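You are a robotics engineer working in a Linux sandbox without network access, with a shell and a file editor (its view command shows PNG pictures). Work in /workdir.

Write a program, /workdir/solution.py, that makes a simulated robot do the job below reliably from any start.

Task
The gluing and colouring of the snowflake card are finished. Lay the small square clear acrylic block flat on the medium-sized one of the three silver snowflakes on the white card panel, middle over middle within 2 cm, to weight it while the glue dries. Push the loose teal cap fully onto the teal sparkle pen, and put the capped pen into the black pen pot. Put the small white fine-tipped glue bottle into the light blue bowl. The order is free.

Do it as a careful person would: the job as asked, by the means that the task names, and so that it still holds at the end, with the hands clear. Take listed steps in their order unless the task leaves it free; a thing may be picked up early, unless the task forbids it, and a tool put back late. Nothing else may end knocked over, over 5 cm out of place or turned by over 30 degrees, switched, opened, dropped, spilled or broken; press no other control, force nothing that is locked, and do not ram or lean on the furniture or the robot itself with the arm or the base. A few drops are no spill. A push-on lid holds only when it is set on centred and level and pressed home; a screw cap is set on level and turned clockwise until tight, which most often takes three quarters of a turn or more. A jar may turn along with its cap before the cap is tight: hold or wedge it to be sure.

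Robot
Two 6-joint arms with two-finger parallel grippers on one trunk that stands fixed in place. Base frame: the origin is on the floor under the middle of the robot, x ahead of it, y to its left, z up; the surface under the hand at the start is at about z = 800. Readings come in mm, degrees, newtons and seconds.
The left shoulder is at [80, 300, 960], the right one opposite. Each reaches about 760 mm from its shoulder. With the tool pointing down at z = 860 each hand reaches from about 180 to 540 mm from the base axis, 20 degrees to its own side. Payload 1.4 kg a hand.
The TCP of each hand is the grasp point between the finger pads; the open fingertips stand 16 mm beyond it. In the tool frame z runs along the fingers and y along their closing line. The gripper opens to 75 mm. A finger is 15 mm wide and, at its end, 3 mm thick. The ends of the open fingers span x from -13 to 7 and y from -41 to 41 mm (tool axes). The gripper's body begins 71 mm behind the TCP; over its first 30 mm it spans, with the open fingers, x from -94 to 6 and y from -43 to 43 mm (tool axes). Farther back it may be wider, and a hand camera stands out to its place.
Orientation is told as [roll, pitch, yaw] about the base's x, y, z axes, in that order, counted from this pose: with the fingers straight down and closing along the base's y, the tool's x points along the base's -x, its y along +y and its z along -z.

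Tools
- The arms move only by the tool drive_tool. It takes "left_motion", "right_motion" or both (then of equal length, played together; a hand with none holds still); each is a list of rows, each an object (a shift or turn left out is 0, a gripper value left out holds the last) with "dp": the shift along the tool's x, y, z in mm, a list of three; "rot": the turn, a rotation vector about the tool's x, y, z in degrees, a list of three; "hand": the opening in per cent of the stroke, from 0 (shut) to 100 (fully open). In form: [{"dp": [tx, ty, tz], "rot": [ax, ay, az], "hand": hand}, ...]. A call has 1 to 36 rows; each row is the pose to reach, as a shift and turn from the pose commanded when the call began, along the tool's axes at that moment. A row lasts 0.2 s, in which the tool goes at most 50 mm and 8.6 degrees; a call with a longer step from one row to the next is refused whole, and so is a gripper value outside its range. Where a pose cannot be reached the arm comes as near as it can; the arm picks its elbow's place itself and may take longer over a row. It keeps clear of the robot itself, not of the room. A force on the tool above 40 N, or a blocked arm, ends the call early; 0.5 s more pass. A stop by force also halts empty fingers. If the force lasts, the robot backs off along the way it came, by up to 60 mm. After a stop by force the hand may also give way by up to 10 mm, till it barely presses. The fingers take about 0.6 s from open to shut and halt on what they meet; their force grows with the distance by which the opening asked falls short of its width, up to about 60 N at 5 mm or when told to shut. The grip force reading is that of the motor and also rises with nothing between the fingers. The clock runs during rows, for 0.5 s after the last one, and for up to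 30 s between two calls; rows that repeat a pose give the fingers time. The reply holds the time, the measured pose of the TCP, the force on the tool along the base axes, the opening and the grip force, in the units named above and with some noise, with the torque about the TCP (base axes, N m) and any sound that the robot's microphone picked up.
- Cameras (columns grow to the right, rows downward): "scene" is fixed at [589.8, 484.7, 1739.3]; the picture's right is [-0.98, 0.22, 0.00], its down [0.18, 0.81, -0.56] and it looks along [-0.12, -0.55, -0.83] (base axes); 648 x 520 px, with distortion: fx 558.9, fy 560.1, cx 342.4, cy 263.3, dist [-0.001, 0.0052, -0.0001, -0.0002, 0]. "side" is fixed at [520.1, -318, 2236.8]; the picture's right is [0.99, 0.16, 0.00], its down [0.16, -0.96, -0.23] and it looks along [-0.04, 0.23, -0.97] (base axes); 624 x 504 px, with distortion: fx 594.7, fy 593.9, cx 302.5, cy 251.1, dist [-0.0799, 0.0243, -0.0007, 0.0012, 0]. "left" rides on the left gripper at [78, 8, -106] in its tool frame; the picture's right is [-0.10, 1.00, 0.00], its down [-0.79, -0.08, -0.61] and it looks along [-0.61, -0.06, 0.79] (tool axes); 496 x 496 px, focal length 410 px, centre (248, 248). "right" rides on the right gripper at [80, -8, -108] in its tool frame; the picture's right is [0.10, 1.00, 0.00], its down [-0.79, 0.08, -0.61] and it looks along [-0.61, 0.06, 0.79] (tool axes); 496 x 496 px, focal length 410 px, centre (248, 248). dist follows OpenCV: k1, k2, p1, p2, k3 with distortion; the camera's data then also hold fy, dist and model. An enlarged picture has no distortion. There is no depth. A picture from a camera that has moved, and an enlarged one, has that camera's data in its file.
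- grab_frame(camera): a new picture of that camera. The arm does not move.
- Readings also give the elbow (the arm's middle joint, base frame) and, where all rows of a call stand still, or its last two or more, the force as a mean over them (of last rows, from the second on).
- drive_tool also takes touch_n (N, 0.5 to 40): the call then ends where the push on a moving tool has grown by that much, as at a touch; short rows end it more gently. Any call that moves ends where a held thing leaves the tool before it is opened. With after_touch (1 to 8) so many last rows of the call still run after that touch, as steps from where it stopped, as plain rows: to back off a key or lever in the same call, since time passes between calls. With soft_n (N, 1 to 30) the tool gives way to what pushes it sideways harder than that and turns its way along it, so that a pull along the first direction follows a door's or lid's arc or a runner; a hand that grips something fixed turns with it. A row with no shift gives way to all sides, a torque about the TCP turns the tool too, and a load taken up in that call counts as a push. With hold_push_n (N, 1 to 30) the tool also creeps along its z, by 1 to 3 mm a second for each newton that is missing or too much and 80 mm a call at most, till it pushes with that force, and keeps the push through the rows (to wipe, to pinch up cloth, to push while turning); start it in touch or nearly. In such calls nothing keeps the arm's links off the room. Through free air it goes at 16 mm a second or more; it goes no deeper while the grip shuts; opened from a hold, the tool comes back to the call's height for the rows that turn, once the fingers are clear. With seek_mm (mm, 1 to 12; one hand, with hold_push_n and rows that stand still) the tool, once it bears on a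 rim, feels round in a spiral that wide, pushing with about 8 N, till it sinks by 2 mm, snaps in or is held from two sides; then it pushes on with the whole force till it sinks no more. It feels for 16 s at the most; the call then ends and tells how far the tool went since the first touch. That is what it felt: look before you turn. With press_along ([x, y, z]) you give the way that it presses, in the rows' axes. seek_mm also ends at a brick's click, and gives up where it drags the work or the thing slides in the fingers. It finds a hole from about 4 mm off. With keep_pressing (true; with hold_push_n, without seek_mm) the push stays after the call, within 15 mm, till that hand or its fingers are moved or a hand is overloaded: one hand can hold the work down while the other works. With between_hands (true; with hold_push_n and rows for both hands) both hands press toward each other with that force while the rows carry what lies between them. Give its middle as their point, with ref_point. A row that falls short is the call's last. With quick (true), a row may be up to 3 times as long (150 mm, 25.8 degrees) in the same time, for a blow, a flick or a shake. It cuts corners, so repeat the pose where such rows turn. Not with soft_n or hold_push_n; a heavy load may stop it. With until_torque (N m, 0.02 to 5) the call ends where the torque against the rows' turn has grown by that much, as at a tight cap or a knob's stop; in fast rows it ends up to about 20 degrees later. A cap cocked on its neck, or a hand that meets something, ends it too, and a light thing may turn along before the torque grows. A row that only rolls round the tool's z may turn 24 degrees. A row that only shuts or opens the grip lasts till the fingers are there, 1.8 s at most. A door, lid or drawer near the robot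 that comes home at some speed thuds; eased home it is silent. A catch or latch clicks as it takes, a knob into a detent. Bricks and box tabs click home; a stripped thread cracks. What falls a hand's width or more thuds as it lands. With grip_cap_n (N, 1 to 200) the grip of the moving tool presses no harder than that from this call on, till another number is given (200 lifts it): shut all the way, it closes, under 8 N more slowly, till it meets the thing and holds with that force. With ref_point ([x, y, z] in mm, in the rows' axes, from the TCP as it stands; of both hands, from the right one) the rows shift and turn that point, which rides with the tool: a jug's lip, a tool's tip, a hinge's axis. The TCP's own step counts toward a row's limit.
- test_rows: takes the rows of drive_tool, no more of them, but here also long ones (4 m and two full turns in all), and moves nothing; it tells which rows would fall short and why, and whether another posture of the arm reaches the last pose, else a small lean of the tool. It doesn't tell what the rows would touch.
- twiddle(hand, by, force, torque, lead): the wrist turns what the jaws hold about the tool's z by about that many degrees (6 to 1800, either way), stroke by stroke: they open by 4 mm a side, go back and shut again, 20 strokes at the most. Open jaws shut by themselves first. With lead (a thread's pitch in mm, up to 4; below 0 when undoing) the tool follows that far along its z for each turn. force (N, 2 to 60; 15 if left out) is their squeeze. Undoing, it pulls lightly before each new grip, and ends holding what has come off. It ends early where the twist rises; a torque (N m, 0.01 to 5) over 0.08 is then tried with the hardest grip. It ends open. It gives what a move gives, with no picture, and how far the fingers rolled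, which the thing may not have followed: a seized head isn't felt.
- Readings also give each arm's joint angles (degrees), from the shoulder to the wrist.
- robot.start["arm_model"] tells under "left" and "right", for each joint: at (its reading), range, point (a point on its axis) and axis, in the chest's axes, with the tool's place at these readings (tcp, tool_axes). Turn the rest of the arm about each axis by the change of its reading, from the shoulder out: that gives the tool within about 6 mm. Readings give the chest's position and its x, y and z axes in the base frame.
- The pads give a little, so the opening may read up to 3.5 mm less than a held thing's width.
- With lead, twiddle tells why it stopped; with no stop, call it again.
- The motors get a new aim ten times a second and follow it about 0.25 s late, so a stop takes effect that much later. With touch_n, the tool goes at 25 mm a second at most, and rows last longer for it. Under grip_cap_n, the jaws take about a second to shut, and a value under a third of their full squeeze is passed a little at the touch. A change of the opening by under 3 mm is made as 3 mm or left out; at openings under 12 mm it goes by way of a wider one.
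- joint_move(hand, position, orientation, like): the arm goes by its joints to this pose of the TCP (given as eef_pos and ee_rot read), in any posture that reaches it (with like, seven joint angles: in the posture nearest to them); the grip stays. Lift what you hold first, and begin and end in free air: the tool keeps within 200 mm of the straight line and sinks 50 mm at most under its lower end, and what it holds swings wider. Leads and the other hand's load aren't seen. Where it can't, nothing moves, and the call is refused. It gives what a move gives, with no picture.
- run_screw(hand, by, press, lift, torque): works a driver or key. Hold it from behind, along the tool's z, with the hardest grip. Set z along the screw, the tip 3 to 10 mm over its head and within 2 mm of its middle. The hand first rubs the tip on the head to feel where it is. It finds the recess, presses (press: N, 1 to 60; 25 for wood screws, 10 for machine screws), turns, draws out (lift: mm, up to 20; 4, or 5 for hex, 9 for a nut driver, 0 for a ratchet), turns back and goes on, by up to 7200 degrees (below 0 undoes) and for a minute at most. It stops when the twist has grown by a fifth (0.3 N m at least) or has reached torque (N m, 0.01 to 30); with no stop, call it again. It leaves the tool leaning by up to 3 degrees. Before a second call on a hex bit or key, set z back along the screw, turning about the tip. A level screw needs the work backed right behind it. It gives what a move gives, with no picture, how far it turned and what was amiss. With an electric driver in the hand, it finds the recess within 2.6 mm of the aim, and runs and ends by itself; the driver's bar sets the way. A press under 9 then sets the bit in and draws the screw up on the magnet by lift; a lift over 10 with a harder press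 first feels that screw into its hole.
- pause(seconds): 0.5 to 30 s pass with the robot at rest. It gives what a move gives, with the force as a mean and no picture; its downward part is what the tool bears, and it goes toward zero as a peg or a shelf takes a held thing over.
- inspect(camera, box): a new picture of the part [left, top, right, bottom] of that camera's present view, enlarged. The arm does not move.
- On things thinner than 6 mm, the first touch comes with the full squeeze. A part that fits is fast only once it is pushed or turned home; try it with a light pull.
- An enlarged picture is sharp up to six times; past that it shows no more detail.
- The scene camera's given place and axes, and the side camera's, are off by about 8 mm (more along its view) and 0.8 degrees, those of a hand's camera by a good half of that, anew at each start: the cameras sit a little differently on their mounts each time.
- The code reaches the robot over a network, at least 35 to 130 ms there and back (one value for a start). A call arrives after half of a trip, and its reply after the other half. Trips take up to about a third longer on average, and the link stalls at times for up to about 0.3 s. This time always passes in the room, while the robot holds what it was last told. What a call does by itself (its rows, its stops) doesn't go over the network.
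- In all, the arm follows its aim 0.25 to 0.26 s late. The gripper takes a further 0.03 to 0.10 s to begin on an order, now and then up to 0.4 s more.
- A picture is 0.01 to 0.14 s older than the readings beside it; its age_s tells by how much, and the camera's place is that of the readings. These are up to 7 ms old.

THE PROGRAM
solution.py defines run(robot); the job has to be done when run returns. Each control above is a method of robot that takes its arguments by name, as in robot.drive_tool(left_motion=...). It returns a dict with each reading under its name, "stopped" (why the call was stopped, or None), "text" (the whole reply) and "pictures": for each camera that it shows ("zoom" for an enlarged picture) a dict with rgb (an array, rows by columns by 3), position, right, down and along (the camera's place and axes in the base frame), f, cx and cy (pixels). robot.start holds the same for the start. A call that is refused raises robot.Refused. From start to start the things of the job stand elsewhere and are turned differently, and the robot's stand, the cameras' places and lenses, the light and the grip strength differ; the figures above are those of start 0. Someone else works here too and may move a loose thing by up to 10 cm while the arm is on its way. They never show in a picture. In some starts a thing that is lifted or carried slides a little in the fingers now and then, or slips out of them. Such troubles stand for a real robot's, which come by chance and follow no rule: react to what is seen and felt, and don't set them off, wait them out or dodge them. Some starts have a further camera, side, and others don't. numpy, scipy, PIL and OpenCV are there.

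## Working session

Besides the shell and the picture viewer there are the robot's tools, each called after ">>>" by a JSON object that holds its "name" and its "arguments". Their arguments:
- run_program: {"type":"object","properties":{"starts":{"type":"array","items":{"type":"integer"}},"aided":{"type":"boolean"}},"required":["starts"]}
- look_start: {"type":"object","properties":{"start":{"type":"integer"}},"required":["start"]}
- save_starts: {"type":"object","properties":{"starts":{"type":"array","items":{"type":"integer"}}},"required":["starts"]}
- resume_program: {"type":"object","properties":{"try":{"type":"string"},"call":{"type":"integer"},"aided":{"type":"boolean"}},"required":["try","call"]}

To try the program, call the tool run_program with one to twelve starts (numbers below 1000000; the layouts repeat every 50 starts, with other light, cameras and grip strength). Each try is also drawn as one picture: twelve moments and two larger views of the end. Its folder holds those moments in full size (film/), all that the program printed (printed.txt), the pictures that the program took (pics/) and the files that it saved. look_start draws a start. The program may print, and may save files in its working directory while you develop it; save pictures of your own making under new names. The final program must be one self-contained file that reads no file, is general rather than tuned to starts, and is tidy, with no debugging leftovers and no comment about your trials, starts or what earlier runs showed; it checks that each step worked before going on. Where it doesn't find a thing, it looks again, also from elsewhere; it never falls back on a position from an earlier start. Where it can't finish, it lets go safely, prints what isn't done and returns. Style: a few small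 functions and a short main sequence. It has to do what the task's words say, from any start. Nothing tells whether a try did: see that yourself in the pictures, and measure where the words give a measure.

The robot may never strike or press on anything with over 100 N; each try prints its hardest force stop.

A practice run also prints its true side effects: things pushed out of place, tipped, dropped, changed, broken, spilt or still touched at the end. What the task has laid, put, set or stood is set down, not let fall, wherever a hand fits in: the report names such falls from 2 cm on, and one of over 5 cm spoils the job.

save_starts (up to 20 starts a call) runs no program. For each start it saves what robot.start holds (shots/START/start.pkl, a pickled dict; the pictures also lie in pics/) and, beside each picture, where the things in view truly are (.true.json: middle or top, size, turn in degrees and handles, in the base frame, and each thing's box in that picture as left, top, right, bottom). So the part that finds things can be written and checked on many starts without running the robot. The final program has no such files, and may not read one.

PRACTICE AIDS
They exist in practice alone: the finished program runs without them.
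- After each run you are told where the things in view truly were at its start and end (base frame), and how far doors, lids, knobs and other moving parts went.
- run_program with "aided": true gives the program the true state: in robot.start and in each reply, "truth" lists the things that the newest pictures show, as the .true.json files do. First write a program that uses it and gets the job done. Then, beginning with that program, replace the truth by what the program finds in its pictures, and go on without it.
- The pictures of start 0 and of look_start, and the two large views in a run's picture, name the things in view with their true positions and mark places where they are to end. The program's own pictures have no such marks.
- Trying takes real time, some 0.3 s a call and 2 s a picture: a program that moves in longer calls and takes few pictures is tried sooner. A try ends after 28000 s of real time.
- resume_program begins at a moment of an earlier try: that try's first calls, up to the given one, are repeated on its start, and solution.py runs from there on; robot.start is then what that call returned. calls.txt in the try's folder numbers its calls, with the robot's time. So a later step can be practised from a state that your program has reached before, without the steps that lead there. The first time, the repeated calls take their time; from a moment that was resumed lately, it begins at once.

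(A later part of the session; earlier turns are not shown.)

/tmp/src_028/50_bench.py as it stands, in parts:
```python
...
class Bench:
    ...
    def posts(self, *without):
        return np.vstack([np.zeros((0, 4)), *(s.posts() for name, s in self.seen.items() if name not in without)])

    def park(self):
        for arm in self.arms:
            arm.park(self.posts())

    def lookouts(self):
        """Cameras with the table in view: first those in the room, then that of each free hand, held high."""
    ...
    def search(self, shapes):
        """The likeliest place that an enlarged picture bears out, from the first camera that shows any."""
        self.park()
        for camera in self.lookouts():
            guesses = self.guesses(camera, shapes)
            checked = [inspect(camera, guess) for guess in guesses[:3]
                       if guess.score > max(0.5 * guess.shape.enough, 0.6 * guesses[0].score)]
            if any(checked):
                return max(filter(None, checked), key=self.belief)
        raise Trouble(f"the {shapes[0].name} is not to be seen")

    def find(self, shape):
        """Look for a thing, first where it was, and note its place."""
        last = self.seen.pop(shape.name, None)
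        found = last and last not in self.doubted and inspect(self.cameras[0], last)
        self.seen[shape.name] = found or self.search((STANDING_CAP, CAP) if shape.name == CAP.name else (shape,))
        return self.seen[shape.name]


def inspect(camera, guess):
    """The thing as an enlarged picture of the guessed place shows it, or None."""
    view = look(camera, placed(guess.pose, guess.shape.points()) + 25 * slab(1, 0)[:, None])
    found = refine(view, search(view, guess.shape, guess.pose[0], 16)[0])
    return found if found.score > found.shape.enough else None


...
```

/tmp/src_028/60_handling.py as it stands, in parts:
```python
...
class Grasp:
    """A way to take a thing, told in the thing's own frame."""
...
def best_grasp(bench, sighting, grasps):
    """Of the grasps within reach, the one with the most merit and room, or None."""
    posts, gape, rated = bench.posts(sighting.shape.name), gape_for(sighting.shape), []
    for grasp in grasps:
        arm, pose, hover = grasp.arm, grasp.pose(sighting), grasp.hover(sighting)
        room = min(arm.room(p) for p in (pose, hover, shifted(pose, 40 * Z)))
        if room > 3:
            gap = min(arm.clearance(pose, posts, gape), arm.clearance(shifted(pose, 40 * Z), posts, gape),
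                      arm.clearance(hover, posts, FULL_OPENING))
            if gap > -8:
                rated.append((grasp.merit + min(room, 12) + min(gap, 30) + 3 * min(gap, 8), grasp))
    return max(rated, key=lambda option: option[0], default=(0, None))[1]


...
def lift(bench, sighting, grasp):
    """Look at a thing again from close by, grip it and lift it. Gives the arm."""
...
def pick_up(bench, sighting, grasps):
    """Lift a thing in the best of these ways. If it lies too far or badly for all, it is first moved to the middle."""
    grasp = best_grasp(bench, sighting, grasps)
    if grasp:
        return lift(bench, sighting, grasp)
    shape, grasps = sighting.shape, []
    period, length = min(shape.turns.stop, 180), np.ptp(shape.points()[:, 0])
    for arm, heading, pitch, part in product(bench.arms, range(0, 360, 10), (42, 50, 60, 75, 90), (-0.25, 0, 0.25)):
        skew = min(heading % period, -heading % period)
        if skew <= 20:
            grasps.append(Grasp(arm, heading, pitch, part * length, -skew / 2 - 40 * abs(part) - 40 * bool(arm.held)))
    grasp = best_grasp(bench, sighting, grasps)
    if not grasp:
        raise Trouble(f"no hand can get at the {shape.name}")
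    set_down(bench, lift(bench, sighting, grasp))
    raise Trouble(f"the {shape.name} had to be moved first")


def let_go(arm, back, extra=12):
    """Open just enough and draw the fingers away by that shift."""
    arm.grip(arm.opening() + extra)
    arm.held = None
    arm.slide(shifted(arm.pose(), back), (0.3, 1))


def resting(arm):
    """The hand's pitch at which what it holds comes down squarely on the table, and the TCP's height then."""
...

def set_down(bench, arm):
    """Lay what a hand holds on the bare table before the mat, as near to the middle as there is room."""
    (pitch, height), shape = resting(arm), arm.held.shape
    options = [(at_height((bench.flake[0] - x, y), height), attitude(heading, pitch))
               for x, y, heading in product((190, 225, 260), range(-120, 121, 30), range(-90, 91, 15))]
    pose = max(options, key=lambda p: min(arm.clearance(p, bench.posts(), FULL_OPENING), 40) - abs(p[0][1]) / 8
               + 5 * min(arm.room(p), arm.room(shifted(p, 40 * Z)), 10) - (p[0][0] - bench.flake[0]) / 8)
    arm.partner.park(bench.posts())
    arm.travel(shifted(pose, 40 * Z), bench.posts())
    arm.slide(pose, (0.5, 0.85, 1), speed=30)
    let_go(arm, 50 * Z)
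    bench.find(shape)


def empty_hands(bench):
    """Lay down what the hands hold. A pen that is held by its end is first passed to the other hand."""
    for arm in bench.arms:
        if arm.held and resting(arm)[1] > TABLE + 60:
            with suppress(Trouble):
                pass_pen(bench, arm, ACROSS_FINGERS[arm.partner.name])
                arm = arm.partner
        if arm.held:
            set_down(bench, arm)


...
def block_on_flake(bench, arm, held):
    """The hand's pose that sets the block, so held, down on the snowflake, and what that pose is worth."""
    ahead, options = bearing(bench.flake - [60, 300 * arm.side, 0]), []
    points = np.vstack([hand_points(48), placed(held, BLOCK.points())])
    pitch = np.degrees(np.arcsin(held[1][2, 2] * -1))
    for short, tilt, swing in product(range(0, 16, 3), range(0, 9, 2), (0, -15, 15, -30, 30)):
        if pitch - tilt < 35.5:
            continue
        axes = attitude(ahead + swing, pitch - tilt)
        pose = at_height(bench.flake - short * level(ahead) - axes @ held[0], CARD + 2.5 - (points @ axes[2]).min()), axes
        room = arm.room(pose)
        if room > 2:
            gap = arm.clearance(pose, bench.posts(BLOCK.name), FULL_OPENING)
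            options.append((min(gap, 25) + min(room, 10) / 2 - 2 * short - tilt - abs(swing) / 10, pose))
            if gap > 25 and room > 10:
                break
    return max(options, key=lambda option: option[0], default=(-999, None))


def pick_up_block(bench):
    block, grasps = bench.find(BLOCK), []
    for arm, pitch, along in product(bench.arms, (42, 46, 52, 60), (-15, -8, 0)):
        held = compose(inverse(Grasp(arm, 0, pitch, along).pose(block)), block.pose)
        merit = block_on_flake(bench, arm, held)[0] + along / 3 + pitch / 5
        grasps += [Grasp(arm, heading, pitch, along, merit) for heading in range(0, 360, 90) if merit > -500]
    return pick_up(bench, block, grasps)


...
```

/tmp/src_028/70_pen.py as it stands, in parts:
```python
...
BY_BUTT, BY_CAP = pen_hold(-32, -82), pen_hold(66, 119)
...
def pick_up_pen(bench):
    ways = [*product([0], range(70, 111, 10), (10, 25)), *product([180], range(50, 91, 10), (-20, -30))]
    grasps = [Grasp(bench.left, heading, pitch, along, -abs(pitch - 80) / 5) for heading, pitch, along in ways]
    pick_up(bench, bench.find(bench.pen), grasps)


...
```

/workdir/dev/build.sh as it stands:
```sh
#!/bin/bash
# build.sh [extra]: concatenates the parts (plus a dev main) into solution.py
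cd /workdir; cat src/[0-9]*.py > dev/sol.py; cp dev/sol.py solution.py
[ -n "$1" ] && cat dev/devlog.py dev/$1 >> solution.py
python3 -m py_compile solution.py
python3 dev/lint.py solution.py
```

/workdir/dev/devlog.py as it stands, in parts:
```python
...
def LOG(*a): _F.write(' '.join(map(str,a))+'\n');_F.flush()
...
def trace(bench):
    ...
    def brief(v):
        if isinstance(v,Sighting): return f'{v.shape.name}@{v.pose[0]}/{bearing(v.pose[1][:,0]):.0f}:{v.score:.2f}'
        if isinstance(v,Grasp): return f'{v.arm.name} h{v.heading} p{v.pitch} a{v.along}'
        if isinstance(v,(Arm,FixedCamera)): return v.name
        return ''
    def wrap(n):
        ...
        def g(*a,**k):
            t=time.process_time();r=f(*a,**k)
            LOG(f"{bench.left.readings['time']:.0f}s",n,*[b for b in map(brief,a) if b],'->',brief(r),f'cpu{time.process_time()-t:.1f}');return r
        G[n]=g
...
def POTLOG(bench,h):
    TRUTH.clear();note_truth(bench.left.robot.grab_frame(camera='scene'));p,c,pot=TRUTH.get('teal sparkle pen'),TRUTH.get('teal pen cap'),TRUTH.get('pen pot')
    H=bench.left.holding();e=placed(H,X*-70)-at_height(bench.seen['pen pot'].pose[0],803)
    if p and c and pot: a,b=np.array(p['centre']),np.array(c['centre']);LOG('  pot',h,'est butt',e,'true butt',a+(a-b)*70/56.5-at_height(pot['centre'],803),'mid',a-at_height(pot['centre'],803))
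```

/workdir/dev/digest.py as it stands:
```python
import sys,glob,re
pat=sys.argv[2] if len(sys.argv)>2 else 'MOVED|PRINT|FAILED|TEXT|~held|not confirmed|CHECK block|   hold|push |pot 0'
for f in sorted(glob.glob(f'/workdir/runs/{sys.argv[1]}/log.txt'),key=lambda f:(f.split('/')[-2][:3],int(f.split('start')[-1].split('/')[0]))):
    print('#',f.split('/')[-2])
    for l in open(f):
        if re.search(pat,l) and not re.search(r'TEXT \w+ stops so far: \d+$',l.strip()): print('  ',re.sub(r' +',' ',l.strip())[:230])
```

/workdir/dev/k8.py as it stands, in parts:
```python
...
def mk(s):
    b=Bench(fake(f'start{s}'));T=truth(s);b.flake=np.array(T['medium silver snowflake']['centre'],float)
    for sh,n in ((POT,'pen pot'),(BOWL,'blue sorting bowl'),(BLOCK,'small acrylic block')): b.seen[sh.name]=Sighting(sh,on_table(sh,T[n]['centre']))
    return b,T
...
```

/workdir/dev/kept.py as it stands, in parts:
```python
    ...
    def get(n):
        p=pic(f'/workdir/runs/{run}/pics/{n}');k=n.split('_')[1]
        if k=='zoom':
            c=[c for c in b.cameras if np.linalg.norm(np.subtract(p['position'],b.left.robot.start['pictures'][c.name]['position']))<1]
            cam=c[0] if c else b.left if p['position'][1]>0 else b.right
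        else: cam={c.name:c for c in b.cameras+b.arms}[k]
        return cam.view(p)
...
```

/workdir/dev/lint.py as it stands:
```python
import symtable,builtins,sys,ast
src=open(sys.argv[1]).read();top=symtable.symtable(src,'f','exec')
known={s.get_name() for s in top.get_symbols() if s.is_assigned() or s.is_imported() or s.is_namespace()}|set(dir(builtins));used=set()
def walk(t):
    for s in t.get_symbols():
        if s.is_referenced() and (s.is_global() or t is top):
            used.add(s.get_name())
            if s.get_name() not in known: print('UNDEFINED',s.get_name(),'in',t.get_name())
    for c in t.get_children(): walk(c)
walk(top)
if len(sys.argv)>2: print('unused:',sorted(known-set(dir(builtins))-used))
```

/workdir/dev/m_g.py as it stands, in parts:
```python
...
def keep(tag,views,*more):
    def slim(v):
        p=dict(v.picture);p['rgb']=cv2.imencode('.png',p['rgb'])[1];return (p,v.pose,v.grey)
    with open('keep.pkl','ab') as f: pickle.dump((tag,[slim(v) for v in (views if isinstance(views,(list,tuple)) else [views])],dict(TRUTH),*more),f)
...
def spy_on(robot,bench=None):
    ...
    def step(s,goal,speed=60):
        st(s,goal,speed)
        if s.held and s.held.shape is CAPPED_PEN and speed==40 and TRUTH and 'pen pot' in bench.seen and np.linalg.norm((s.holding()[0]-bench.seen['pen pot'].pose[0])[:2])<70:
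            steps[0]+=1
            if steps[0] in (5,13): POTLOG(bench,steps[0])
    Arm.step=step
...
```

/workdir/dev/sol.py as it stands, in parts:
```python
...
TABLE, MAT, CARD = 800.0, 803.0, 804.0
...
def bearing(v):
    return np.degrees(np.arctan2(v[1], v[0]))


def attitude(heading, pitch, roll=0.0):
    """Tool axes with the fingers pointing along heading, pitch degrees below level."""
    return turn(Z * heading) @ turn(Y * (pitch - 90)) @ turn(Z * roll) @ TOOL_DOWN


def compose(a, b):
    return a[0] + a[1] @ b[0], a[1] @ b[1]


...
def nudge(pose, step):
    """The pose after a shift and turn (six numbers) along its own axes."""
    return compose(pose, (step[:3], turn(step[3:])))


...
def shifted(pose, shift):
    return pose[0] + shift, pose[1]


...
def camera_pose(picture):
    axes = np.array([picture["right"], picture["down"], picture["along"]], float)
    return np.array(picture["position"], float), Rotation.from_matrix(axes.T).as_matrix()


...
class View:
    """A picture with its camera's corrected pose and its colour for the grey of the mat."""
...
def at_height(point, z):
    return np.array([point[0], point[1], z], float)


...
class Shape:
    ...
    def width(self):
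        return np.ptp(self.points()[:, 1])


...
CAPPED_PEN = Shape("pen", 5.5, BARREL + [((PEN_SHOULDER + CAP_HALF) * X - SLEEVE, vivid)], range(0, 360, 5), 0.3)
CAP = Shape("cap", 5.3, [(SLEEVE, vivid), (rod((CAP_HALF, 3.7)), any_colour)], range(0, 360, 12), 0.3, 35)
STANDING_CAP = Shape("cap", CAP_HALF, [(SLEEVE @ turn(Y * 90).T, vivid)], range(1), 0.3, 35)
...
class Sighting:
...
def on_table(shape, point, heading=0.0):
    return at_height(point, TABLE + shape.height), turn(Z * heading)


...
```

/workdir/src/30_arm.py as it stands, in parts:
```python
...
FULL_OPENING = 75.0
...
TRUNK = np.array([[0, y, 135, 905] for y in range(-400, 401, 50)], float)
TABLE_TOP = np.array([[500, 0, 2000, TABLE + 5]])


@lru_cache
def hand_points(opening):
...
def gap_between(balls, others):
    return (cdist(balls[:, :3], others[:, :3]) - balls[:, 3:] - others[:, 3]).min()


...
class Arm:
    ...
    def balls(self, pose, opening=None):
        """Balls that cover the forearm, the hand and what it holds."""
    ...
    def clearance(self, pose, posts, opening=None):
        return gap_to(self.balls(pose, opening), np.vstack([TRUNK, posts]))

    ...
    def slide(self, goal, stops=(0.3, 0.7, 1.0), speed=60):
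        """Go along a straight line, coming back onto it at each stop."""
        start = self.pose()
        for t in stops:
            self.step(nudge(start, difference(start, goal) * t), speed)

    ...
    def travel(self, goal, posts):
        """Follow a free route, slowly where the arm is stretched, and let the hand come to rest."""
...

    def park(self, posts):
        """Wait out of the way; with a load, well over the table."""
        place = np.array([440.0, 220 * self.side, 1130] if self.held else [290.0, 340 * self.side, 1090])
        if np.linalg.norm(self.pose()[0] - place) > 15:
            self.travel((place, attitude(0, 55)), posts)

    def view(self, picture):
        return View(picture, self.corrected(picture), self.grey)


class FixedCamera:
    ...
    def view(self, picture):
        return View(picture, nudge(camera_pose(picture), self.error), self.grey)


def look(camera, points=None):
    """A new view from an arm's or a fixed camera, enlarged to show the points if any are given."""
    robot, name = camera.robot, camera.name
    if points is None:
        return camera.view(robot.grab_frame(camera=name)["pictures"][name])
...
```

View /workdir/v/k20.png

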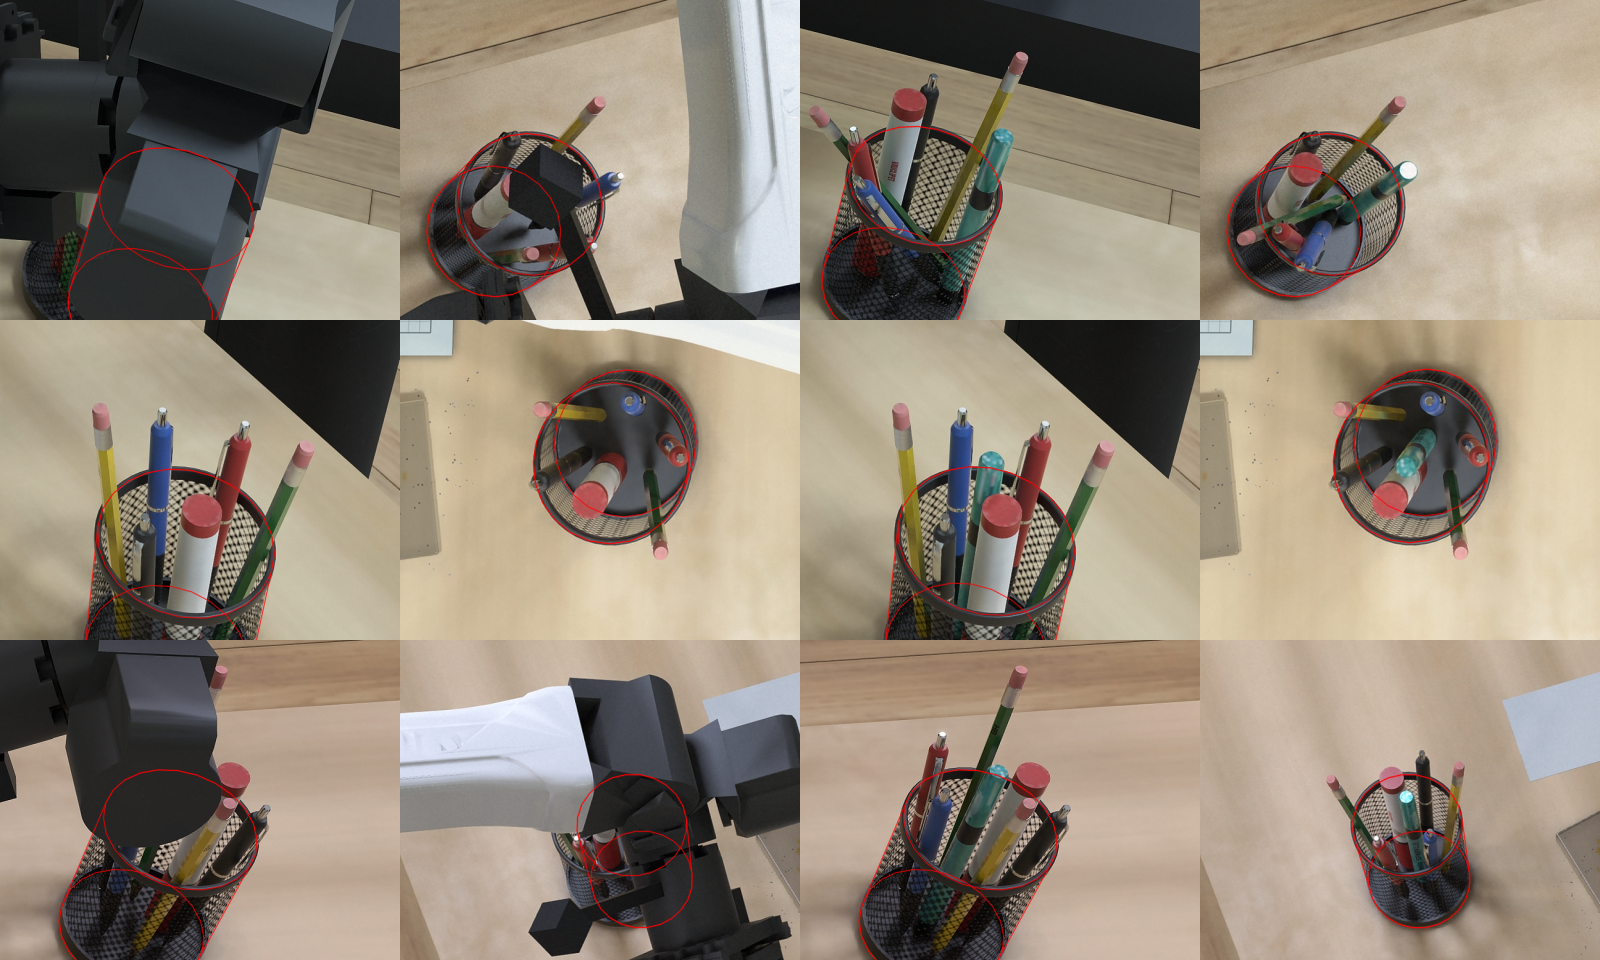

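```bash
cd /workdir; python3 - <<'EOF'
def sub(p,*pairs):
    s=open(p).read()
    for a,b in pairs:
        assert s.count(a)==1,(p,a,s.count(a));s=s.replace(a,b)
    open(p,'w').write(s)
open('dev/sub.py','w').write('''def sub(p,*pairs):
    p='/workdir/'+p;s=open(p).read()
    for a,b in pairs:
        assert s.count(a)==1,(p,a,s.count(a));s=s.replace(a,b)
    open(p,'w').write(s)
def between(p,a,b,new):
    p='/workdir/'+p;s=open(p).read();i=s.index(a);j=s.index(b,i+1) if b else len(s);open(p,'w').write(s[:i]+new+s[j:])
''')
import sys;sys.path.insert(0,'dev')
from sub import *
between('src/30_arm.py','    def park(self, posts):','    def view(self, picture):','''    def park(self, posts, *sights):
        """Wait out of the way and clear of these lines of sight; with a load, well over the table."""
        options = [(np.array([x, y * self.side, z]), attitude(heading * self.side, 55))
                   for x, y, z, heading in (LOADED_WAITS if self.held else EMPTY_WAITS)]
        avoided = np.vstack([self.partner.balls(self.partner.pose()), *sights])
        pose = max(options, key=lambda pose: min(gap_between(self.balls(pose), avoided), 20))
        if np.linalg.norm(self.pose()[0] - pose[0]) > 15:
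            self.travel(pose, posts)

''')
sub('src/30_arm.py',("TABLE_TOP = np.array([[500, 0, 2000, TABLE + 5]])\n","""TABLE_TOP = np.array([[500, 0, 2000, TABLE + 5]])
EMPTY_WAITS = [(290, 340, 1090, 0), (200, 500, 1090, 50)]  # x, y, z and heading of the left hand
LOADED_WAITS = [(440, 220, 1130, 0), (430, 40, 1100, -35), (440, 480, 1130, 25)]
"""),
('''        return View(picture, nudge(camera_pose(picture), self.error), self.grey)
''','''        return View(picture, nudge(camera_pose(picture), self.error), self.grey)

    def sight(self, thing):
        """Balls that fill its line of sight to a thing."""
        eye = self.robot.start["pictures"][self.name]["position"]
        return np.linspace([*thing.pose[0], thing.shape.width() / 2 + 20], [*eye, 0], 60)
'''))
sub('src/50_bench.py',('''    def park(self):
        for arm in self.arms:
            arm.park(self.posts())
''','''    def park(self, showing=None):
        sights = [self.cameras[0].sight(showing)] if showing else []
        for arm in self.arms:
            arm.park(self.posts(), *sights)
'''),
('''        self.park()
        for camera in self.lookouts():
            guesses''','''        for camera in self.lookouts():
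            guesses'''),
('''        last = self.seen.pop(shape.name, None)
        found = last and last not in self.doubted and inspect(self.cameras[0], last)
        self.seen[shape.name] = found or self.search((STANDING_CAP, CAP) if shape.name == CAP.name else (shape,))
        return self.seen[shape.name]
''','''        self.park(self.seen.get(shape.name))
        last = self.seen.pop(shape.name, None)
        found = last and last not in self.doubted and inspect(self.cameras[0], last)
        if not found or found.score < 0.7 * last.score:
            found = self.search((STANDING_CAP, CAP) if shape.name == CAP.name else (shape,))
        self.seen[shape.name] = found
        return found
'''))
sub('src/60_handling.py',
('"""Of the grasps within reach, the one with the most merit and room, or None."""','"""Of the grasps within reach, the one with the most merit and room, or None, after its rating."""'),
('default=(0, None))[1]','default=(-999, None))'),
('''    grasp = best_grasp(bench, sighting, grasps)
    if grasp:
        return lift(bench, sighting, grasp)
    shape, grasps = sighting.shape, []
''','''    grasp = best_grasp(bench, sighting, grasps)[1]
    if grasp:
        return lift(bench, sighting, grasp)
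    shape, others = sighting.shape, []
'''),
('''            grasps.append(Grasp(arm, heading, pitch, part * length, -skew / 2 - 40 * abs(part) - 40 * bool(arm.held)))
    grasp = best_grasp(bench, sighting, grasps)
''','''            merit = pitch / 10 - skew / 2 - 40 * abs(part) - 40 * bool(arm.held)
            others.append(Grasp(arm, heading, pitch, part * length, merit))
    grasp = best_grasp(bench, sighting, others)[1]
'''),
('set_down(bench, lift(bench, sighting, grasp))','set_down(bench, lift(bench, sighting, grasp), grasps)'),
('(42, 46, 52, 60), (-15, -8, 0)','(42, 46, 52, 60), (-20, -14, -7, 0)'))
between('src/60_handling.py','def set_down(bench, arm):','def empty_hands','''def set_down(bench, arm, grasps=()):
    """Lay what a hand holds on the bare table before the mat, where there is room and one of these grasps will work."""
    (pitch, height), held = resting(arm), arm.held

    def merit(pose):
        room = min(arm.room(pose), arm.room(shifted(pose, 40 * Z)), 10)
        gap = min(arm.clearance(pose, bench.posts(), FULL_OPENING), 40)
        place, axes = compose(pose, held.pose)
        lying = Sighting(held.shape, on_table(held.shape, place, bearing(axes[:, 0])))
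        regrasp = best_grasp(bench, lying, grasps if room > 3 and gap > 5 else ())[0]
        return regrasp + 5 * room + gap - (abs(place[1]) + place[0]) / 8

    pose = max(((at_height((bench.flake[0] - x, y), height), attitude(heading, pitch))
                for x, y, heading in product((200, 240, 280), range(-120, 121, 40), range(-90, 91, 20))), key=merit)
    arm.partner.park(bench.posts())
    arm.travel(shifted(pose, 40 * Z), bench.posts())
    arm.slide(pose, (0.5, 0.85, 1), speed=30)
    let_go(arm, 50 * Z)
    bench.seen[held.shape.name] = Sighting(held.shape, on_table(held.shape, compose(pose, held.pose)[0]), 1.0)
    bench.find(held.shape)


''')
sub('src/70_pen.py',('''product([180], range(50, 91, 10), (-20, -30))''','''product([180], (42, 50, 60, 70, 80, 90), (-20, -30))'''))
sub('dev/devlog.py',("        if isinstance(v,Grasp):","        if isinstance(v,tuple) and len(v)==2 and isinstance(v[1],Grasp): v=v[1]\n        if isinstance(v,Grasp):"),
("            LOG(f\"{bench.left.readings['time']:.0f}s\",n,","            if n!='best_grasp' or a[1].score>0: LOG(f\"{bench.left.readings['time']:.0f}s\",n,"))
sub('dev/m_g.py',("            if steps[0] in (5,13): POTLOG(bench,steps[0])","            if steps[0] in (2,3,4,5): keep('pot',look(s),bench.seen['pen pot'].pose,steps[0])\n            if steps[0] in (5,13): POTLOG(bench,steps[0])"))
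EOF
dev/build.sh m_g.py; cd dev; cat > k22.py <<'EOF'
from kept import *
from k8 import mk
for s in range(40):
    b,T=mk(s);out=[]
    for arm,n in ((b.left,'pen pot'),(b.right,'bowl')):
        sg=b.cameras[0].sight(b.seen[n])
        for held,W in ((None,EMPTY_WAITS),(Sighting(CAPPED_PEN,BY_CAP),LOADED_WAITS)):
            arm.held=held;P=[(np.array([x,y*arm.side,z]),attitude(h*arm.side,55)) for x,y,z,h in W]
            out.append([round(gap_between(arm.balls(p),sg)) for p in P])
            if s==0: print([round(arm.room(p)) for p in P],[round(arm.clearance(p,b.posts())) for p in P])
    print(s,np.round(b.left.robot.start['pictures']['scene']['position']),b.seen['pen pot'].pose[0][:2],*out)
EOF
timeout 300 python3 k22.py
```

```text
UNDEFINED tweak in run
[19, 21] [100, 168]
[14, 18, 12] [10, 140, 135]
[19, 21] [168, 168]
[14, 18, 12] [147, 148, 147]
0 [ 590.  485. 1739.] [446. 280.] [115, 222] [20, 177, 38] [180, 299] [-23, -9, 141]
1 [ 857.  322. 1662.] [455. 393.] [165, 234] [110, 249, 49] [174, 315] [73, -41, 300]
2 [1072.  -92. 1708.] [505. 321.] [211, 299] [54, 182, 132] [287, 352] [148, 282, 138]
3 [ 519.  733. 1518.] [453. 313.] [124, 171] [65, 227, -25] [213, 314] [12, 23, 129]
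4 [ 913.  196. 1703.] [396. 241.] [133, 274] [-41, 108, 168] [168, 286] [-29, 59, 190]
5 [ 746.  709. 1457.] [445. 312.] [160, 241] [65, 226, 44] [254, 397] [97, -11, 310]
6 [ 662.  670. 1603.] [485. 399.] [178, 229] [137, 311, 16] [208, 323] [29, 1, 207]
7 [ 990.  556. 1524.] [447. 400.] [172, 227] [135, 305, 30] [206, 330] [54, 8, 253]
8 [ 760. -676. 1478.] [365. 198.] [154, 294] [57, -19, 254] [182, 260] [74, 216, 61]
9 [ 846. -252. 1757.] [328. 264.] [96, 231] [-8, -20, 211] [136, 217] [56, 197, 67]
10 [ 959. -382. 1562.] [525. 237.] [233, 356] [41, 118, 211] [212, 334] [27, 157, 183]
11 [ 923. -175. 1713.] [424. 323.] [144, 241] [-10, 90, 128] [192, 321] [-3, 135, 194]
12 [ 948.  227. 1609.] [350. 259.] [106, 241] [-17, 122, 149] [211, 335] [22, 70, 235]
13 [ 806.  597. 1505.] [465. 303.] [177, 269] [55, 218, 79] [173, 281] [37, -19, 217]
14 [ 630. -660. 1632.] [403. 256.] [146, 269] [4, -31, 192] [165, 222] [101, 260, 17]
15 [1035. -861. 1707.] [491. 377.] [201, 267] [31, 103, 83] [183, 251] [100, 250, 38]
16 [ 912. -141. 1714.] [374. 235.] [133, 270] [-20, 33, 218] [209, 329] [22, 154, 183]
17 [ 918. -393. 1556.] [459. 315.] [176, 268] [-4, 87, 132] [143, 281] [-32, 141, 146]
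18 [ 906. -198. 1640.] [394. 325.] [125, 222] [-27, 70, 134] [169, 302] [-25, 125, 187]
19 [ 892. -497. 1622.] [380. 329.] [119, 212] [-42, 18, 136] [170, 242] [98, 265, 53]
20 [ 797.  487. 1702.] [485. 388.] [182, 253] [122, 278, 48] [228, 339] [28, 64, 191]
21 [ 899. -868. 1621.] [399. 345.] [133, 215] [-38, 10, 116] [124, 207] [58, 193, 19]
22 [ 933.  330. 1714.] [435. 481.] [170, 205] [155, 311, -24] [172, 303] [20, 0, 250]
23 [ 585.  570. 1672.] [477. 382.] [140, 204] [118, 278, -18] [208, 347] [89, -29, 295]
24 [ 801. 1231. 2061.] [434. 319.] [128, 186] [73, 233, -9] [177, 285] [0, -10, 169]
25 [1035. -208. 1608.] [545. 379.] [242, 311] [107, 205, 102] [232, 360] [35, 134, 228]
26 [ 846.  583. 1581.] [450. 349.] [164, 241] [90, 262, 58] [189, 302] [28, 7, 216]
27 [ 963.  354. 1556.] [473. 250.] [192, 313] [14, 167, 174] [205, 304] [16, 93, 180]
28 [ 766.  564. 1702.] [442. 415.] [151, 208] [146, 301, 2] [214, 324] [16, 43, 184]
29 [ 737.  694. 1475.] [446. 286.] [159, 248] [45, 201, 44] [205, 311] [36, 1, 202]
30 [ 858. -832. 1920.] [398. 298.] [128, 239] [-29, -25, 156] [161, 227] [105, 264, 19]
31 [ 954.  438. 1649.] [443. 497.] [189, 213] [204, 352, -21] [244, 377] [63, 37, 273]
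32 [ 494. -559. 1700.] [508. 311.] [185, 305] [-14, -14, 141] [98, 175] [71, 232, -34]
33 [ 756. -762. 1439.] [520. 251.] [227, 345] [36, 70, 197] [247, 311] [128, 268, 79]
34 [ 961.   -6. 1632.] [393. 289.] [131, 242] [-26, 110, 162] [200, 327] [1, 103, 221]
35 [ 629.  489. 1702.] [493. 300.] [158, 254] [47, 207, 42] [220, 339] [17, 30, 180]
36 [ 903.  619. 1429.] [459. 303.] [179, 272] [57, 217, 97] [191, 295] [34, 18, 203]
37 [1004.  337. 1630.] [430. 299.] [156, 258] [29, 195, 128] [208, 312] [17, 95, 189]
38 [ 728.  690. 1491.] [513. 330.] [207, 282] [87, 251, 76] [230, 333] [40, 41, 189]
39 [ 866. -110. 1675.] [437. 305.] [153, 259] [-14, 90, 142] [128, 285] [-16, 41, 204]
```

```bash
cd /workdir; python3 - <<'EOF'
import sys;sys.path.insert(0,'dev')
from sub import *
sub('src/30_arm.py',("EMPTY_WAITS = [(290, 340, 1090, 0), (200, 500, 1090, 50)]","EMPTY_WAITS = [(290, 340, 1090, 0)]"))
EOF
dev/build.sh m_g.py
```

```text
UNDEFINED tweak in run
```

>>> {"name": "run_program", "arguments": {"starts": [10,11,14,15,16,17], "aided": true}}

```text
start 10: the program ran to its end; ended at 202 s after 126 calls; force stops 0; side effects: pen teal is still touched; picture: runs/030_start10/film.png
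truly, at the start (base frame, mm): small acrylic block middle [565.0, -58.0, 805.0], turned 146.0 degrees; medium silver snowflake middle [727.0, 3.0, 804.0], turned -88.0 degrees; teal sparkle pen middle [495.0, 99.0, 806.0], turned -90.0 degrees; pen pot middle [525.0, 237.0, 849.0], turned 120.0 degrees; fine-tip glue bottle middle [575.0, -120.0, 812.0], turned -90.0 degrees; blue sorting bowl middle [470.0, -232.0, 821.0], turned 153.0 degrees; pencil middle [493.0, 237.0, 889.0], turned 1.0 degrees; pen middle [512.0, 262.0, 875.0], turned -58.0 degrees; pen middle [510.0, 213.0, 875.0], turned 56.0 degrees; pen middle [538.0, 262.0, 875.0], turned -120.0 degrees; marker pen middle [531.0, 222.0, 871.0], turned -134.0 degrees; pencil middle [557.0, 237.0, 889.0], turned -178.0 degrees; silver sparkle pen middle [664.0, -368.0, 806.0], turned 95.0 degrees; glue nozzle middle [615.0, -120.0, 812.0], turned -90.0 degrees; silver pen cap middle [669.0, -424.0, 806.0], turned 95.0 degrees; teal pen cap middle [560.0, 130.0, 820.0], turned -90.0 degrees
truly, at the end (base frame, mm): small acrylic block middle [567.0, -57.0, 805.0], turned 147.0 degrees; medium silver snowflake middle [727.0, 3.0, 804.0], turned -88.0 degrees; teal sparkle pen middle [491.0, 97.0, 830.0], turned -140.0 degrees; pen pot middle [525.0, 237.0, 849.0], turned 120.0 degrees; fine-tip glue bottle middle [469.0, -233.0, 827.0], turned -90.0 degrees; blue sorting bowl middle [470.0, -232.0, 821.0], turned 153.0 degrees; teal pen cap middle [560.0, 130.0, 820.0], turned -90.0 degrees; pen middle [510.0, 213.0, 875.0], turned 56.0 degrees; marker pen middle [531.0, 222.0, 871.0], turned -134.0 degrees; pencil middle [493.0, 237.0, 889.0], turned 1.0 degrees; pencil middle [557.0, 237.0, 889.0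], turned -178.0 degrees; pen middle [512.0, 262.0, 875.0], turned -58.0 degrees; pen middle [538.0, 262.0, 875.0], turned -120.0 degrees; large acrylic block middle [655.0, 275.0, 806.0], turned -82.0 degrees; small silver snowflake middle [769.0, 33.0, 804.0], turned -67.0 degrees; white card panel middle [768.0, -5.0, 804.0], turned -129.0 degrees

start 11: the program ran to its end; ended at 241 s after 136 calls; force stops 0; side effects: pen teal is still touched; picture: runs/030_start11/film.png
truly, at the start (base frame, mm): small acrylic block middle [492.0, 82.0, 805.0], turned -117.0 degrees; medium silver snowflake middle [727.0, 103.0, 804.0], turned -88.0 degrees; teal sparkle pen middle [495.0, 199.0, 806.0], turned -90.0 degrees; pen pot middle [424.0, 323.0, 849.0], turned -99.0 degrees; fine-tip glue bottle middle [575.0, -20.0, 812.0], turned -90.0 degrees; blue sorting bowl middle [455.0, -242.0, 821.0], turned 102.0 degrees; pencil middle [449.0, 303.0, 889.0], turned 142.0 degrees; pen middle [451.0, 332.0, 875.0], turned -163.0 degrees; pen middle [419.0, 295.0, 875.0], turned 83.0 degrees; marker pen middle [429.0, 339.0, 871.0], turned 7.0 degrees; pen middle [398.0, 312.0, 875.0], turned 21.0 degrees; pencil middle [399.0, 343.0, 889.0], turned -37.0 degrees; teal pen cap middle [560.0, 230.0, 820.0], turned -90.0 degrees; large acrylic block middle [655.0, 375.0, 806.0], turned -82.0 degrees; white background card middle [670.0, 500.0, 800.0], turned -94.0 degrees; silver sparkle pen middle [664.0, -268.0, 806.0], turned 95.0 degrees
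truly, at the end (base frame, mm): small acrylic block middle [492.0, 82.0, 805.0], turned -117.0 degrees; medium silver snowflake middle [727.0, 103.0, 804.0], turned -88.0 degrees; teal sparkle pen middle [491.0, 197.0, 836.0], turned -11.0 degrees; pen pot middle [424.0, 323.0, 849.0], turned -99.0 degrees; fine-tip glue bottle middle [457.0, -242.0, 828.0], turned -39.0 degrees; blue sorting bowl middle [455.0, -242.0, 821.0], turned 101.0 degrees; teal pen cap middle [560.0, 230.0, 820.0], turned -90.0 degrees; pen middle [419.0, 295.0, 875.0], turned 83.0 degrees; pencil middle [449.0, 303.0, 889.0], turned 142.0 degrees; pen middle [398.0, 312.0, 875.0], turned 21.0 degrees; pen middle [451.0, 332.0, 875.0], turned -163.0 degrees; marker pen middle [429.0, 339.0, 871.0], turned 7.0 degrees; pencil middle [399.0, 343.0, 889.0], turned -37.0 degrees; large acrylic block middle [655.0, 375.0, 806.0], turned -82.0 degrees; small silver snowflake middle [769.0, 133.0, 804.0], turned -67.0 degrees; white card panel middle [768.0, 95.0, 804.0], turned -129.0 degrees

start 14: the program ran to its end; ended at 448 s after 306 calls; force stops 0; side effects: none; picture: runs/030_start14/film.png
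truly, at the start (base frame, mm): small acrylic block middle [517.0, 0.0, 805.0], turned -52.0 degrees; medium silver snowflake middle [677.0, -47.0, 804.0], turned -88.0 degrees; teal sparkle pen middle [445.0, 49.0, 806.0], turned -90.0 degrees; pen pot middle [403.0, 256.0, 849.0], turned -120.0 degrees; fine-tip glue bottle middle [525.0, -170.0, 812.0], turned -90.0 degrees; blue sorting bowl middle [484.0, -342.0, 821.0], turned 94.0 degrees; pen middle [431.0, 255.0, 875.0], turned 176.0 degrees; marker pen middle [413.0, 269.0, 871.0], turned -14.0 degrees; pencil middle [419.0, 228.0, 889.0], turned 121.0 degrees; pencil middle [387.0, 283.0, 889.0], turned -58.0 degrees; pen middle [388.0, 232.0, 875.0], turned 62.0 degrees; pen middle [374.0, 255.0, 875.0], turned 0.0 degrees; large acrylic block middle [605.0, 225.0, 806.0], turned -82.0 degrees; white background card middle [620.0, 350.0, 800.0], turned -94.0 degrees; glue nozzle middle [565.0, -170.0, 812.0], turned -90.0 degrees; teal pen cap middle [510.0, 80.0, 820.0], turned -90.0 degrees
truly, at the end (base frame, mm): small acrylic block middle [664.0, -51.0, 809.0], turned -67.0 degrees; medium silver snowflake middle [671.0, -53.0, 804.0], turned -88.0 degrees; teal sparkle pen middle [404.0, 249.0, 873.0], turned 3.0 degrees; pen pot middle [403.0, 256.0, 849.0], turned -120.0 degrees; fine-tip glue bottle middle [483.0, -343.0, 827.0], turned -90.0 degrees; blue sorting bowl middle [484.0, -342.0, 821.0], turned 94.0 degrees; teal pen cap middle [404.0, 249.0, 929.0], turned -77.0 degrees; pencil middle [387.0, 283.0, 889.0], turned -58.0 degrees; pen middle [374.0, 255.0, 875.0], turned 0.0 degrees; pen middle [388.0, 232.0, 875.0], turned 62.0 degrees; pencil middle [419.0, 228.0, 889.0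], turned 121.0 degrees; marker pen middle [413.0, 269.0, 871.0], turned -13.0 degrees; pen middle [431.0, 255.0, 875.0], turned 176.0 degrees; glue nozzle middle [521.0, -343.0, 839.0], turned -90.0 degrees; silver sparkle pen middle [614.0, -418.0, 806.0], turned 95.0 degrees; white background card middle [620.0, 350.0, 800.0], turned -94.0 degrees

start 15: the program ran to its end; ended at 417 s after 275 calls; force stops 0; side effects: none; picture: runs/030_start15/film.png
truly, at the start (base frame, mm): small acrylic block middle [532.0, -19.0, 805.0], turned 152.0 degrees; medium silver snowflake middle [727.0, 3.0, 804.0], turned -88.0 degrees; teal sparkle pen middle [495.0, 99.0, 806.0], turned -90.0 degrees; pen pot middle [491.0, 377.0, 849.0], turned 125.0 degrees; fine-tip glue bottle middle [575.0, -120.0, 812.0], turned -90.0 degrees; blue sorting bowl middle [440.0, -333.0, 821.0], turned 72.0 degrees; pencil middle [459.0, 374.0, 889.0], turned 6.0 degrees; pen middle [479.0, 352.0, 875.0], turned 61.0 degrees; pen middle [475.0, 400.0, 875.0], turned -53.0 degrees; marker pen middle [499.0, 362.0, 871.0], turned -128.0 degrees; pen middle [502.0, 404.0, 875.0], turned -115.0 degrees; pencil middle [523.0, 381.0, 889.0], turned -173.0 degrees; silver sparkle pen middle [664.0, -368.0, 806.0], turned 95.0 degrees; glue nozzle middle [615.0, -120.0, 812.0], turned -90.0 degrees; silver pen cap middle [669.0, -424.0, 806.0], turned 95.0 degrees; teal pen cap middle [560.0, 130.0, 820.0], turned -90.0 degrees
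truly, at the end (base frame, mm): small acrylic block middle [721.0, 4.0, 810.0], turned 156.0 degrees; medium silver snowflake middle [727.0, 2.0, 805.0], turned -88.0 degrees; teal sparkle pen middle [493.0, 377.0, 873.0], turned -10.0 degrees; pen pot middle [491.0, 377.0, 849.0], turned 125.0 degrees; fine-tip glue bottle middle [444.0, -334.0, 828.0], turned -60.0 degrees; blue sorting bowl middle [440.0, -333.0, 821.0], turned 71.0 degrees; teal pen cap middle [493.0, 377.0, 929.0], turned -34.0 degrees; pencil middle [459.0, 374.0, 889.0], turned 6.0 degrees; pen middle [479.0, 352.0, 875.0], turned 61.0 degrees; pen middle [475.0, 400.0, 875.0], turned -53.0 degrees; marker pen middle [499.0, 362.0, 871.0], turned -130.0 degrees; pen middle [502.0, 404.0, 875.0], turned -115.0 degrees; pencil middle [523.0, 381.0, 889.0], turned -173.0 degrees; glue nozzle middle [476.0, -314.0, 840.0], turned -60.0 degrees

start 16: the program ran to its end; ended at 472 s after 331 calls; force stops 0; side effects: none; picture: runs/030_start16/film.png
truly, at the start (base frame, mm): small acrylic block middle [526.0, -96.0, 805.0], turned 8.0 degrees; medium silver snowflake middle [677.0, -47.0, 804.0], turned -88.0 degrees; teal sparkle pen middle [445.0, 49.0, 806.0], turned -90.0 degrees; pen pot middle [374.0, 235.0, 849.0], turned -42.0 degrees; fine-tip glue bottle middle [525.0, -170.0, 812.0], turned -90.0 degrees; blue sorting bowl middle [485.0, -263.0, 821.0], turned -174.0 degrees; pencil middle [404.0, 245.0, 889.0], turned -161.0 degrees; pen middle [381.0, 262.0, 875.0], turned -106.0 degrees; pen middle [394.0, 215.0, 875.0], turned 140.0 degrees; marker pen middle [363.0, 248.0, 871.0], turned 64.0 degrees; large acrylic block middle [605.0, 225.0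, 806.0], turned -82.0 degrees; white background card middle [620.0, 350.0, 800.0], turned -94.0 degrees; pen middle [369.0, 207.0, 875.0], turned 78.0 degrees; pencil middle [344.0, 225.0, 889.0], turned 20.0 degrees; glue nozzle middle [565.0, -170.0, 812.0], turned -90.0 degrees; teal pen cap middle [510.0, 80.0, 820.0], turned -90.0 degrees
truly, at the end (base frame, mm): small acrylic block middle [678.0, -47.0, 809.0], turned 23.0 degrees; medium silver snowflake middle [677.0, -47.0, 804.0], turned -88.0 degrees; teal sparkle pen middle [382.0, 230.0, 873.0], turned -102.0 degrees; pen pot middle [374.0, 235.0, 849.0], turned -42.0 degrees; fine-tip glue bottle middle [490.0, -265.0, 828.0], turned -90.0 degrees; blue sorting bowl middle [485.0, -263.0, 821.0], turned -174.0 degrees; teal pen cap middle [382.0, 230.0, 929.0], turned -134.0 degrees; pencil middle [344.0, 225.0, 889.0], turned 20.0 degrees; pen middle [381.0, 262.0, 875.0], turned -106.0 degrees; pencil middle [404.0, 245.0, 889.0], turned -161.0 degrees; marker pen middle [363.0, 248.0, 871.0], turned 64.0 degrees; pen middle [369.0, 207.0, 875.0], turned 78.0 degrees; pen middle [394.0, 215.0, 875.0], turned 140.0 degrees; glue nozzle middle [528.0, -265.0, 841.0], turned -90.0 degrees; silver sparkle pen middle [614.0, -418.0, 806.0], turned 95.0 degrees; large acrylic block middle [605.0, 225.0, 806.0], turned -82.0 degrees

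start 17: the program ran to its end; ended at 387 s after 269 calls; force stops 0; side effects: none; picture: runs/030_start17/film.png
truly, at the start (base frame, mm): small acrylic block middle [503.0, 108.0, 805.0], turned -76.0 degrees; medium silver snowflake middle [677.0, 53.0, 804.0], turned -88.0 degrees; teal sparkle pen middle [445.0, 149.0, 806.0], turned -90.0 degrees; pen pot middle [459.0, 315.0, 849.0], turned -40.0 degrees; fine-tip glue bottle middle [525.0, -70.0, 812.0], turned -90.0 degrees; blue sorting bowl middle [367.0, -214.0, 821.0], turned 139.0 degrees; pencil middle [429.0, 304.0, 889.0], turned 22.0 degrees; marker pen middle [448.0, 327.0, 871.0], turned 67.0 degrees; pen middle [455.0, 287.0, 875.0], turned 80.0 degrees; pen middle [465.0, 343.0, 875.0], turned -104.0 degrees; pen middle [480.0, 296.0, 875.0], turned 142.0 degrees; pencil middle [489.0, 326.0, 889.0], turned -159.0 degrees; silver sparkle pen middle [614.0, -318.0, 806.0], turned 95.0 degrees; teal pen cap middle [510.0, 180.0, 820.0], turned -90.0 degrees; silver pen cap middle [619.0, -374.0, 806.0], turned 95.0 degrees; gold sparkle pen middle [651.0, -322.0, 806.0], turned 98.0 degrees
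truly, at the end (base frame, mm): small acrylic block middle [678.0, 52.0, 809.0], turned -112.0 degrees; medium silver snowflake middle [677.0, 53.0, 804.0], turned -88.0 degrees; teal sparkle pen middle [465.0, 312.0, 873.0], turned -31.0 degrees; pen pot middle [459.0, 315.0, 849.0], turned -40.0 degrees; fine-tip glue bottle middle [368.0, -215.0, 827.0], turned -21.0 degrees; blue sorting bowl middle [367.0, -214.0, 821.0], turned 139.0 degrees; teal pen cap middle [465.0, 312.0, 929.0], turned 177.0 degrees; pencil middle [429.0, 303.0, 889.0], turned 22.0 degrees; marker pen middle [448.0, 327.0, 871.0], turned 67.0 degrees; pen middle [455.0, 287.0, 875.0], turned 80.0 degrees; pen middle [465.0, 343.0, 875.0], turned -104.0 degrees; pencil middle [489.0, 326.0, 889.0], turned -159.0 degrees; pen middle [480.0, 296.0, 875.0], turned 142.0 degrees; glue nozzle middle [381.0, -180.0, 839.0], turned -21.0 degrees; large acrylic block middle [605.0, 325.0, 806.0], turned -82.0 degrees; silver sparkle pen middle [614.0, -318.0, 806.0], turned 95.0 degrees
```

```bash
cd /workdir; python3 dev/digest.py '030*' 'MOVED|PRINT|CRASH|TEXT|~held|CHECK|   hold|pot 13|mouth'
```

```text
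# 030_start10
   CHECK glue right True
   CRASH ~^^^^^^^
# 030_start11
   TEXT left left hand out of reach, approached as far as the arm can: row 3 (row 3: joint 4 at its end (1 is at the shoulder); short by 32.0 mm and 0.0 degrees)
   CHECK glue right True
   CRASH ~^^^^^^^
# 030_start14
   TEXT left left hand out of reach, approached as far as the arm can: row 4 (row 4: joint 4 at its end (1 is at the shoulder); short by 26.0 mm and 0.0 degrees)
   CHECK glue right True
   hold cap [0.35, 0.59] [ 0.7 -0.4 6.3 0. 3.9 1. ]
   hold pen [0.45, 0.52] [ 2.5 -0.4 3.3 0. 1.8 -0.8]
   pot 13 est butt [-1.1 -2.8 8.7] true butt [ 1.2 -7.2 10.6] mid [ 0. -6. 80.]
   CHECK pot teal [3. 1.] [405. 274.]
   TEXT right stopped in row 10 (right hand): the held thing left the tool; the commanded pose is now the measured one
   393s PRINT Setback: right hand: stopped in row 10 (right hand): the held thing left the tool; the commanded pose is now the measured one.
   ~MOVED small acrylic block [517. 0. 805.] -> [661. -47. 809.] yaw -64.0 tilt 0 between 378s and 402s
   ~MOVED medium silver snowflake [677. -47. 804.] -> [681. -52. 804.] yaw -86.0 tilt 0 between 378s and 402s
   ~MOVED white card panel [718. -55. 804.] -> [723. -58. 804.] yaw -127.0 tilt 0 between 378s and 416s
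   ~MOVED large silver snowflake [734. -84. 804.] -> [739. -86. 804.] yaw -32.0 tilt 0 between 120s and 416s
   ~MOVED medium silver snowflake [681. -52. 804.] -> [671. -53. 804.] yaw -88.0 tilt 0 between 416s and 447s
   CHECK block 0.38 seen [-13. -4.1 5. ] true [-7. 2. 5.]
   447s PRINT Done.
# 030_start15
   CHECK glue right True
   hold pen [0.43, 0.51] [ 0.3 -0.9 4.3 0. 2. -0.9]
   pot 13 est butt [-0.2 3.8 11.1] true butt [ 1. -1.2 12.6] mid [ 1. 0. 82.]
   CHECK pot teal [31. 12.] [171. 190.]
   CHECK block 0.67 seen [-5.1 1.5 5. ] true [-6. 2. 5.]
   416s PRINT Done.
# 030_start16
   TEXT left left hand out of reach, approached as far as the arm can: row 3 (row 3: joint 4 at its end (1 is at the shoulder); short by 20.0 mm and 0.0 degrees)
   CHECK glue right True
   hold pen [0.46, 0.55] [ 1.4 -4.5 0.7 0. 1.8 -1. ]
   pot 13 est butt [ 3.7 -3.5 10.2] true butt [ 7. -5. 12.6] mid [ 7. -5. 82.]
   CHECK pot teal [1. 0.] [295. 322.]
   384s PRINT Setback: the block is no longer where it was seen.
   417s PRINT Setback: the right hand misses the block.
   ~MOVED small acrylic block [526. -96. 805.] -> [ 471. -140. 805.] yaw 7.0 tilt 0 between 407s and 428s
   CHECK block 0.53 seen [0.7 0.7 5. ] true [1. 0. 5.]
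   472s PRINT Done.
# 030_start17
   ~held fine-tip glue bottle right off in tool by [-7.9 1.9 2.1] right 166.2
   CHECK glue right True
   ~held teal sparkle pen left off in tool by [ 4.8 -2. -6.7] left 318.5
   hold pen [0.45, 0.56] [ 2.5 -0.6 5.9 0. 0.3 1.8]
   ~held teal sparkle pen left off in tool by [-0.8 -2.3 -0.6] left 323.9
   pot 13 est butt [ 5.4 -2.9 11.7] true butt [ 4.8 -4.8 14.9] mid [ 6. -6. 83.]
   CHECK pot teal [1. 1.] [342. 185.]
   CHECK block 0.61 seen [ 0.6 -0. 5. ] true [ 1. -1. 5.]
   386s PRINT Done.
```

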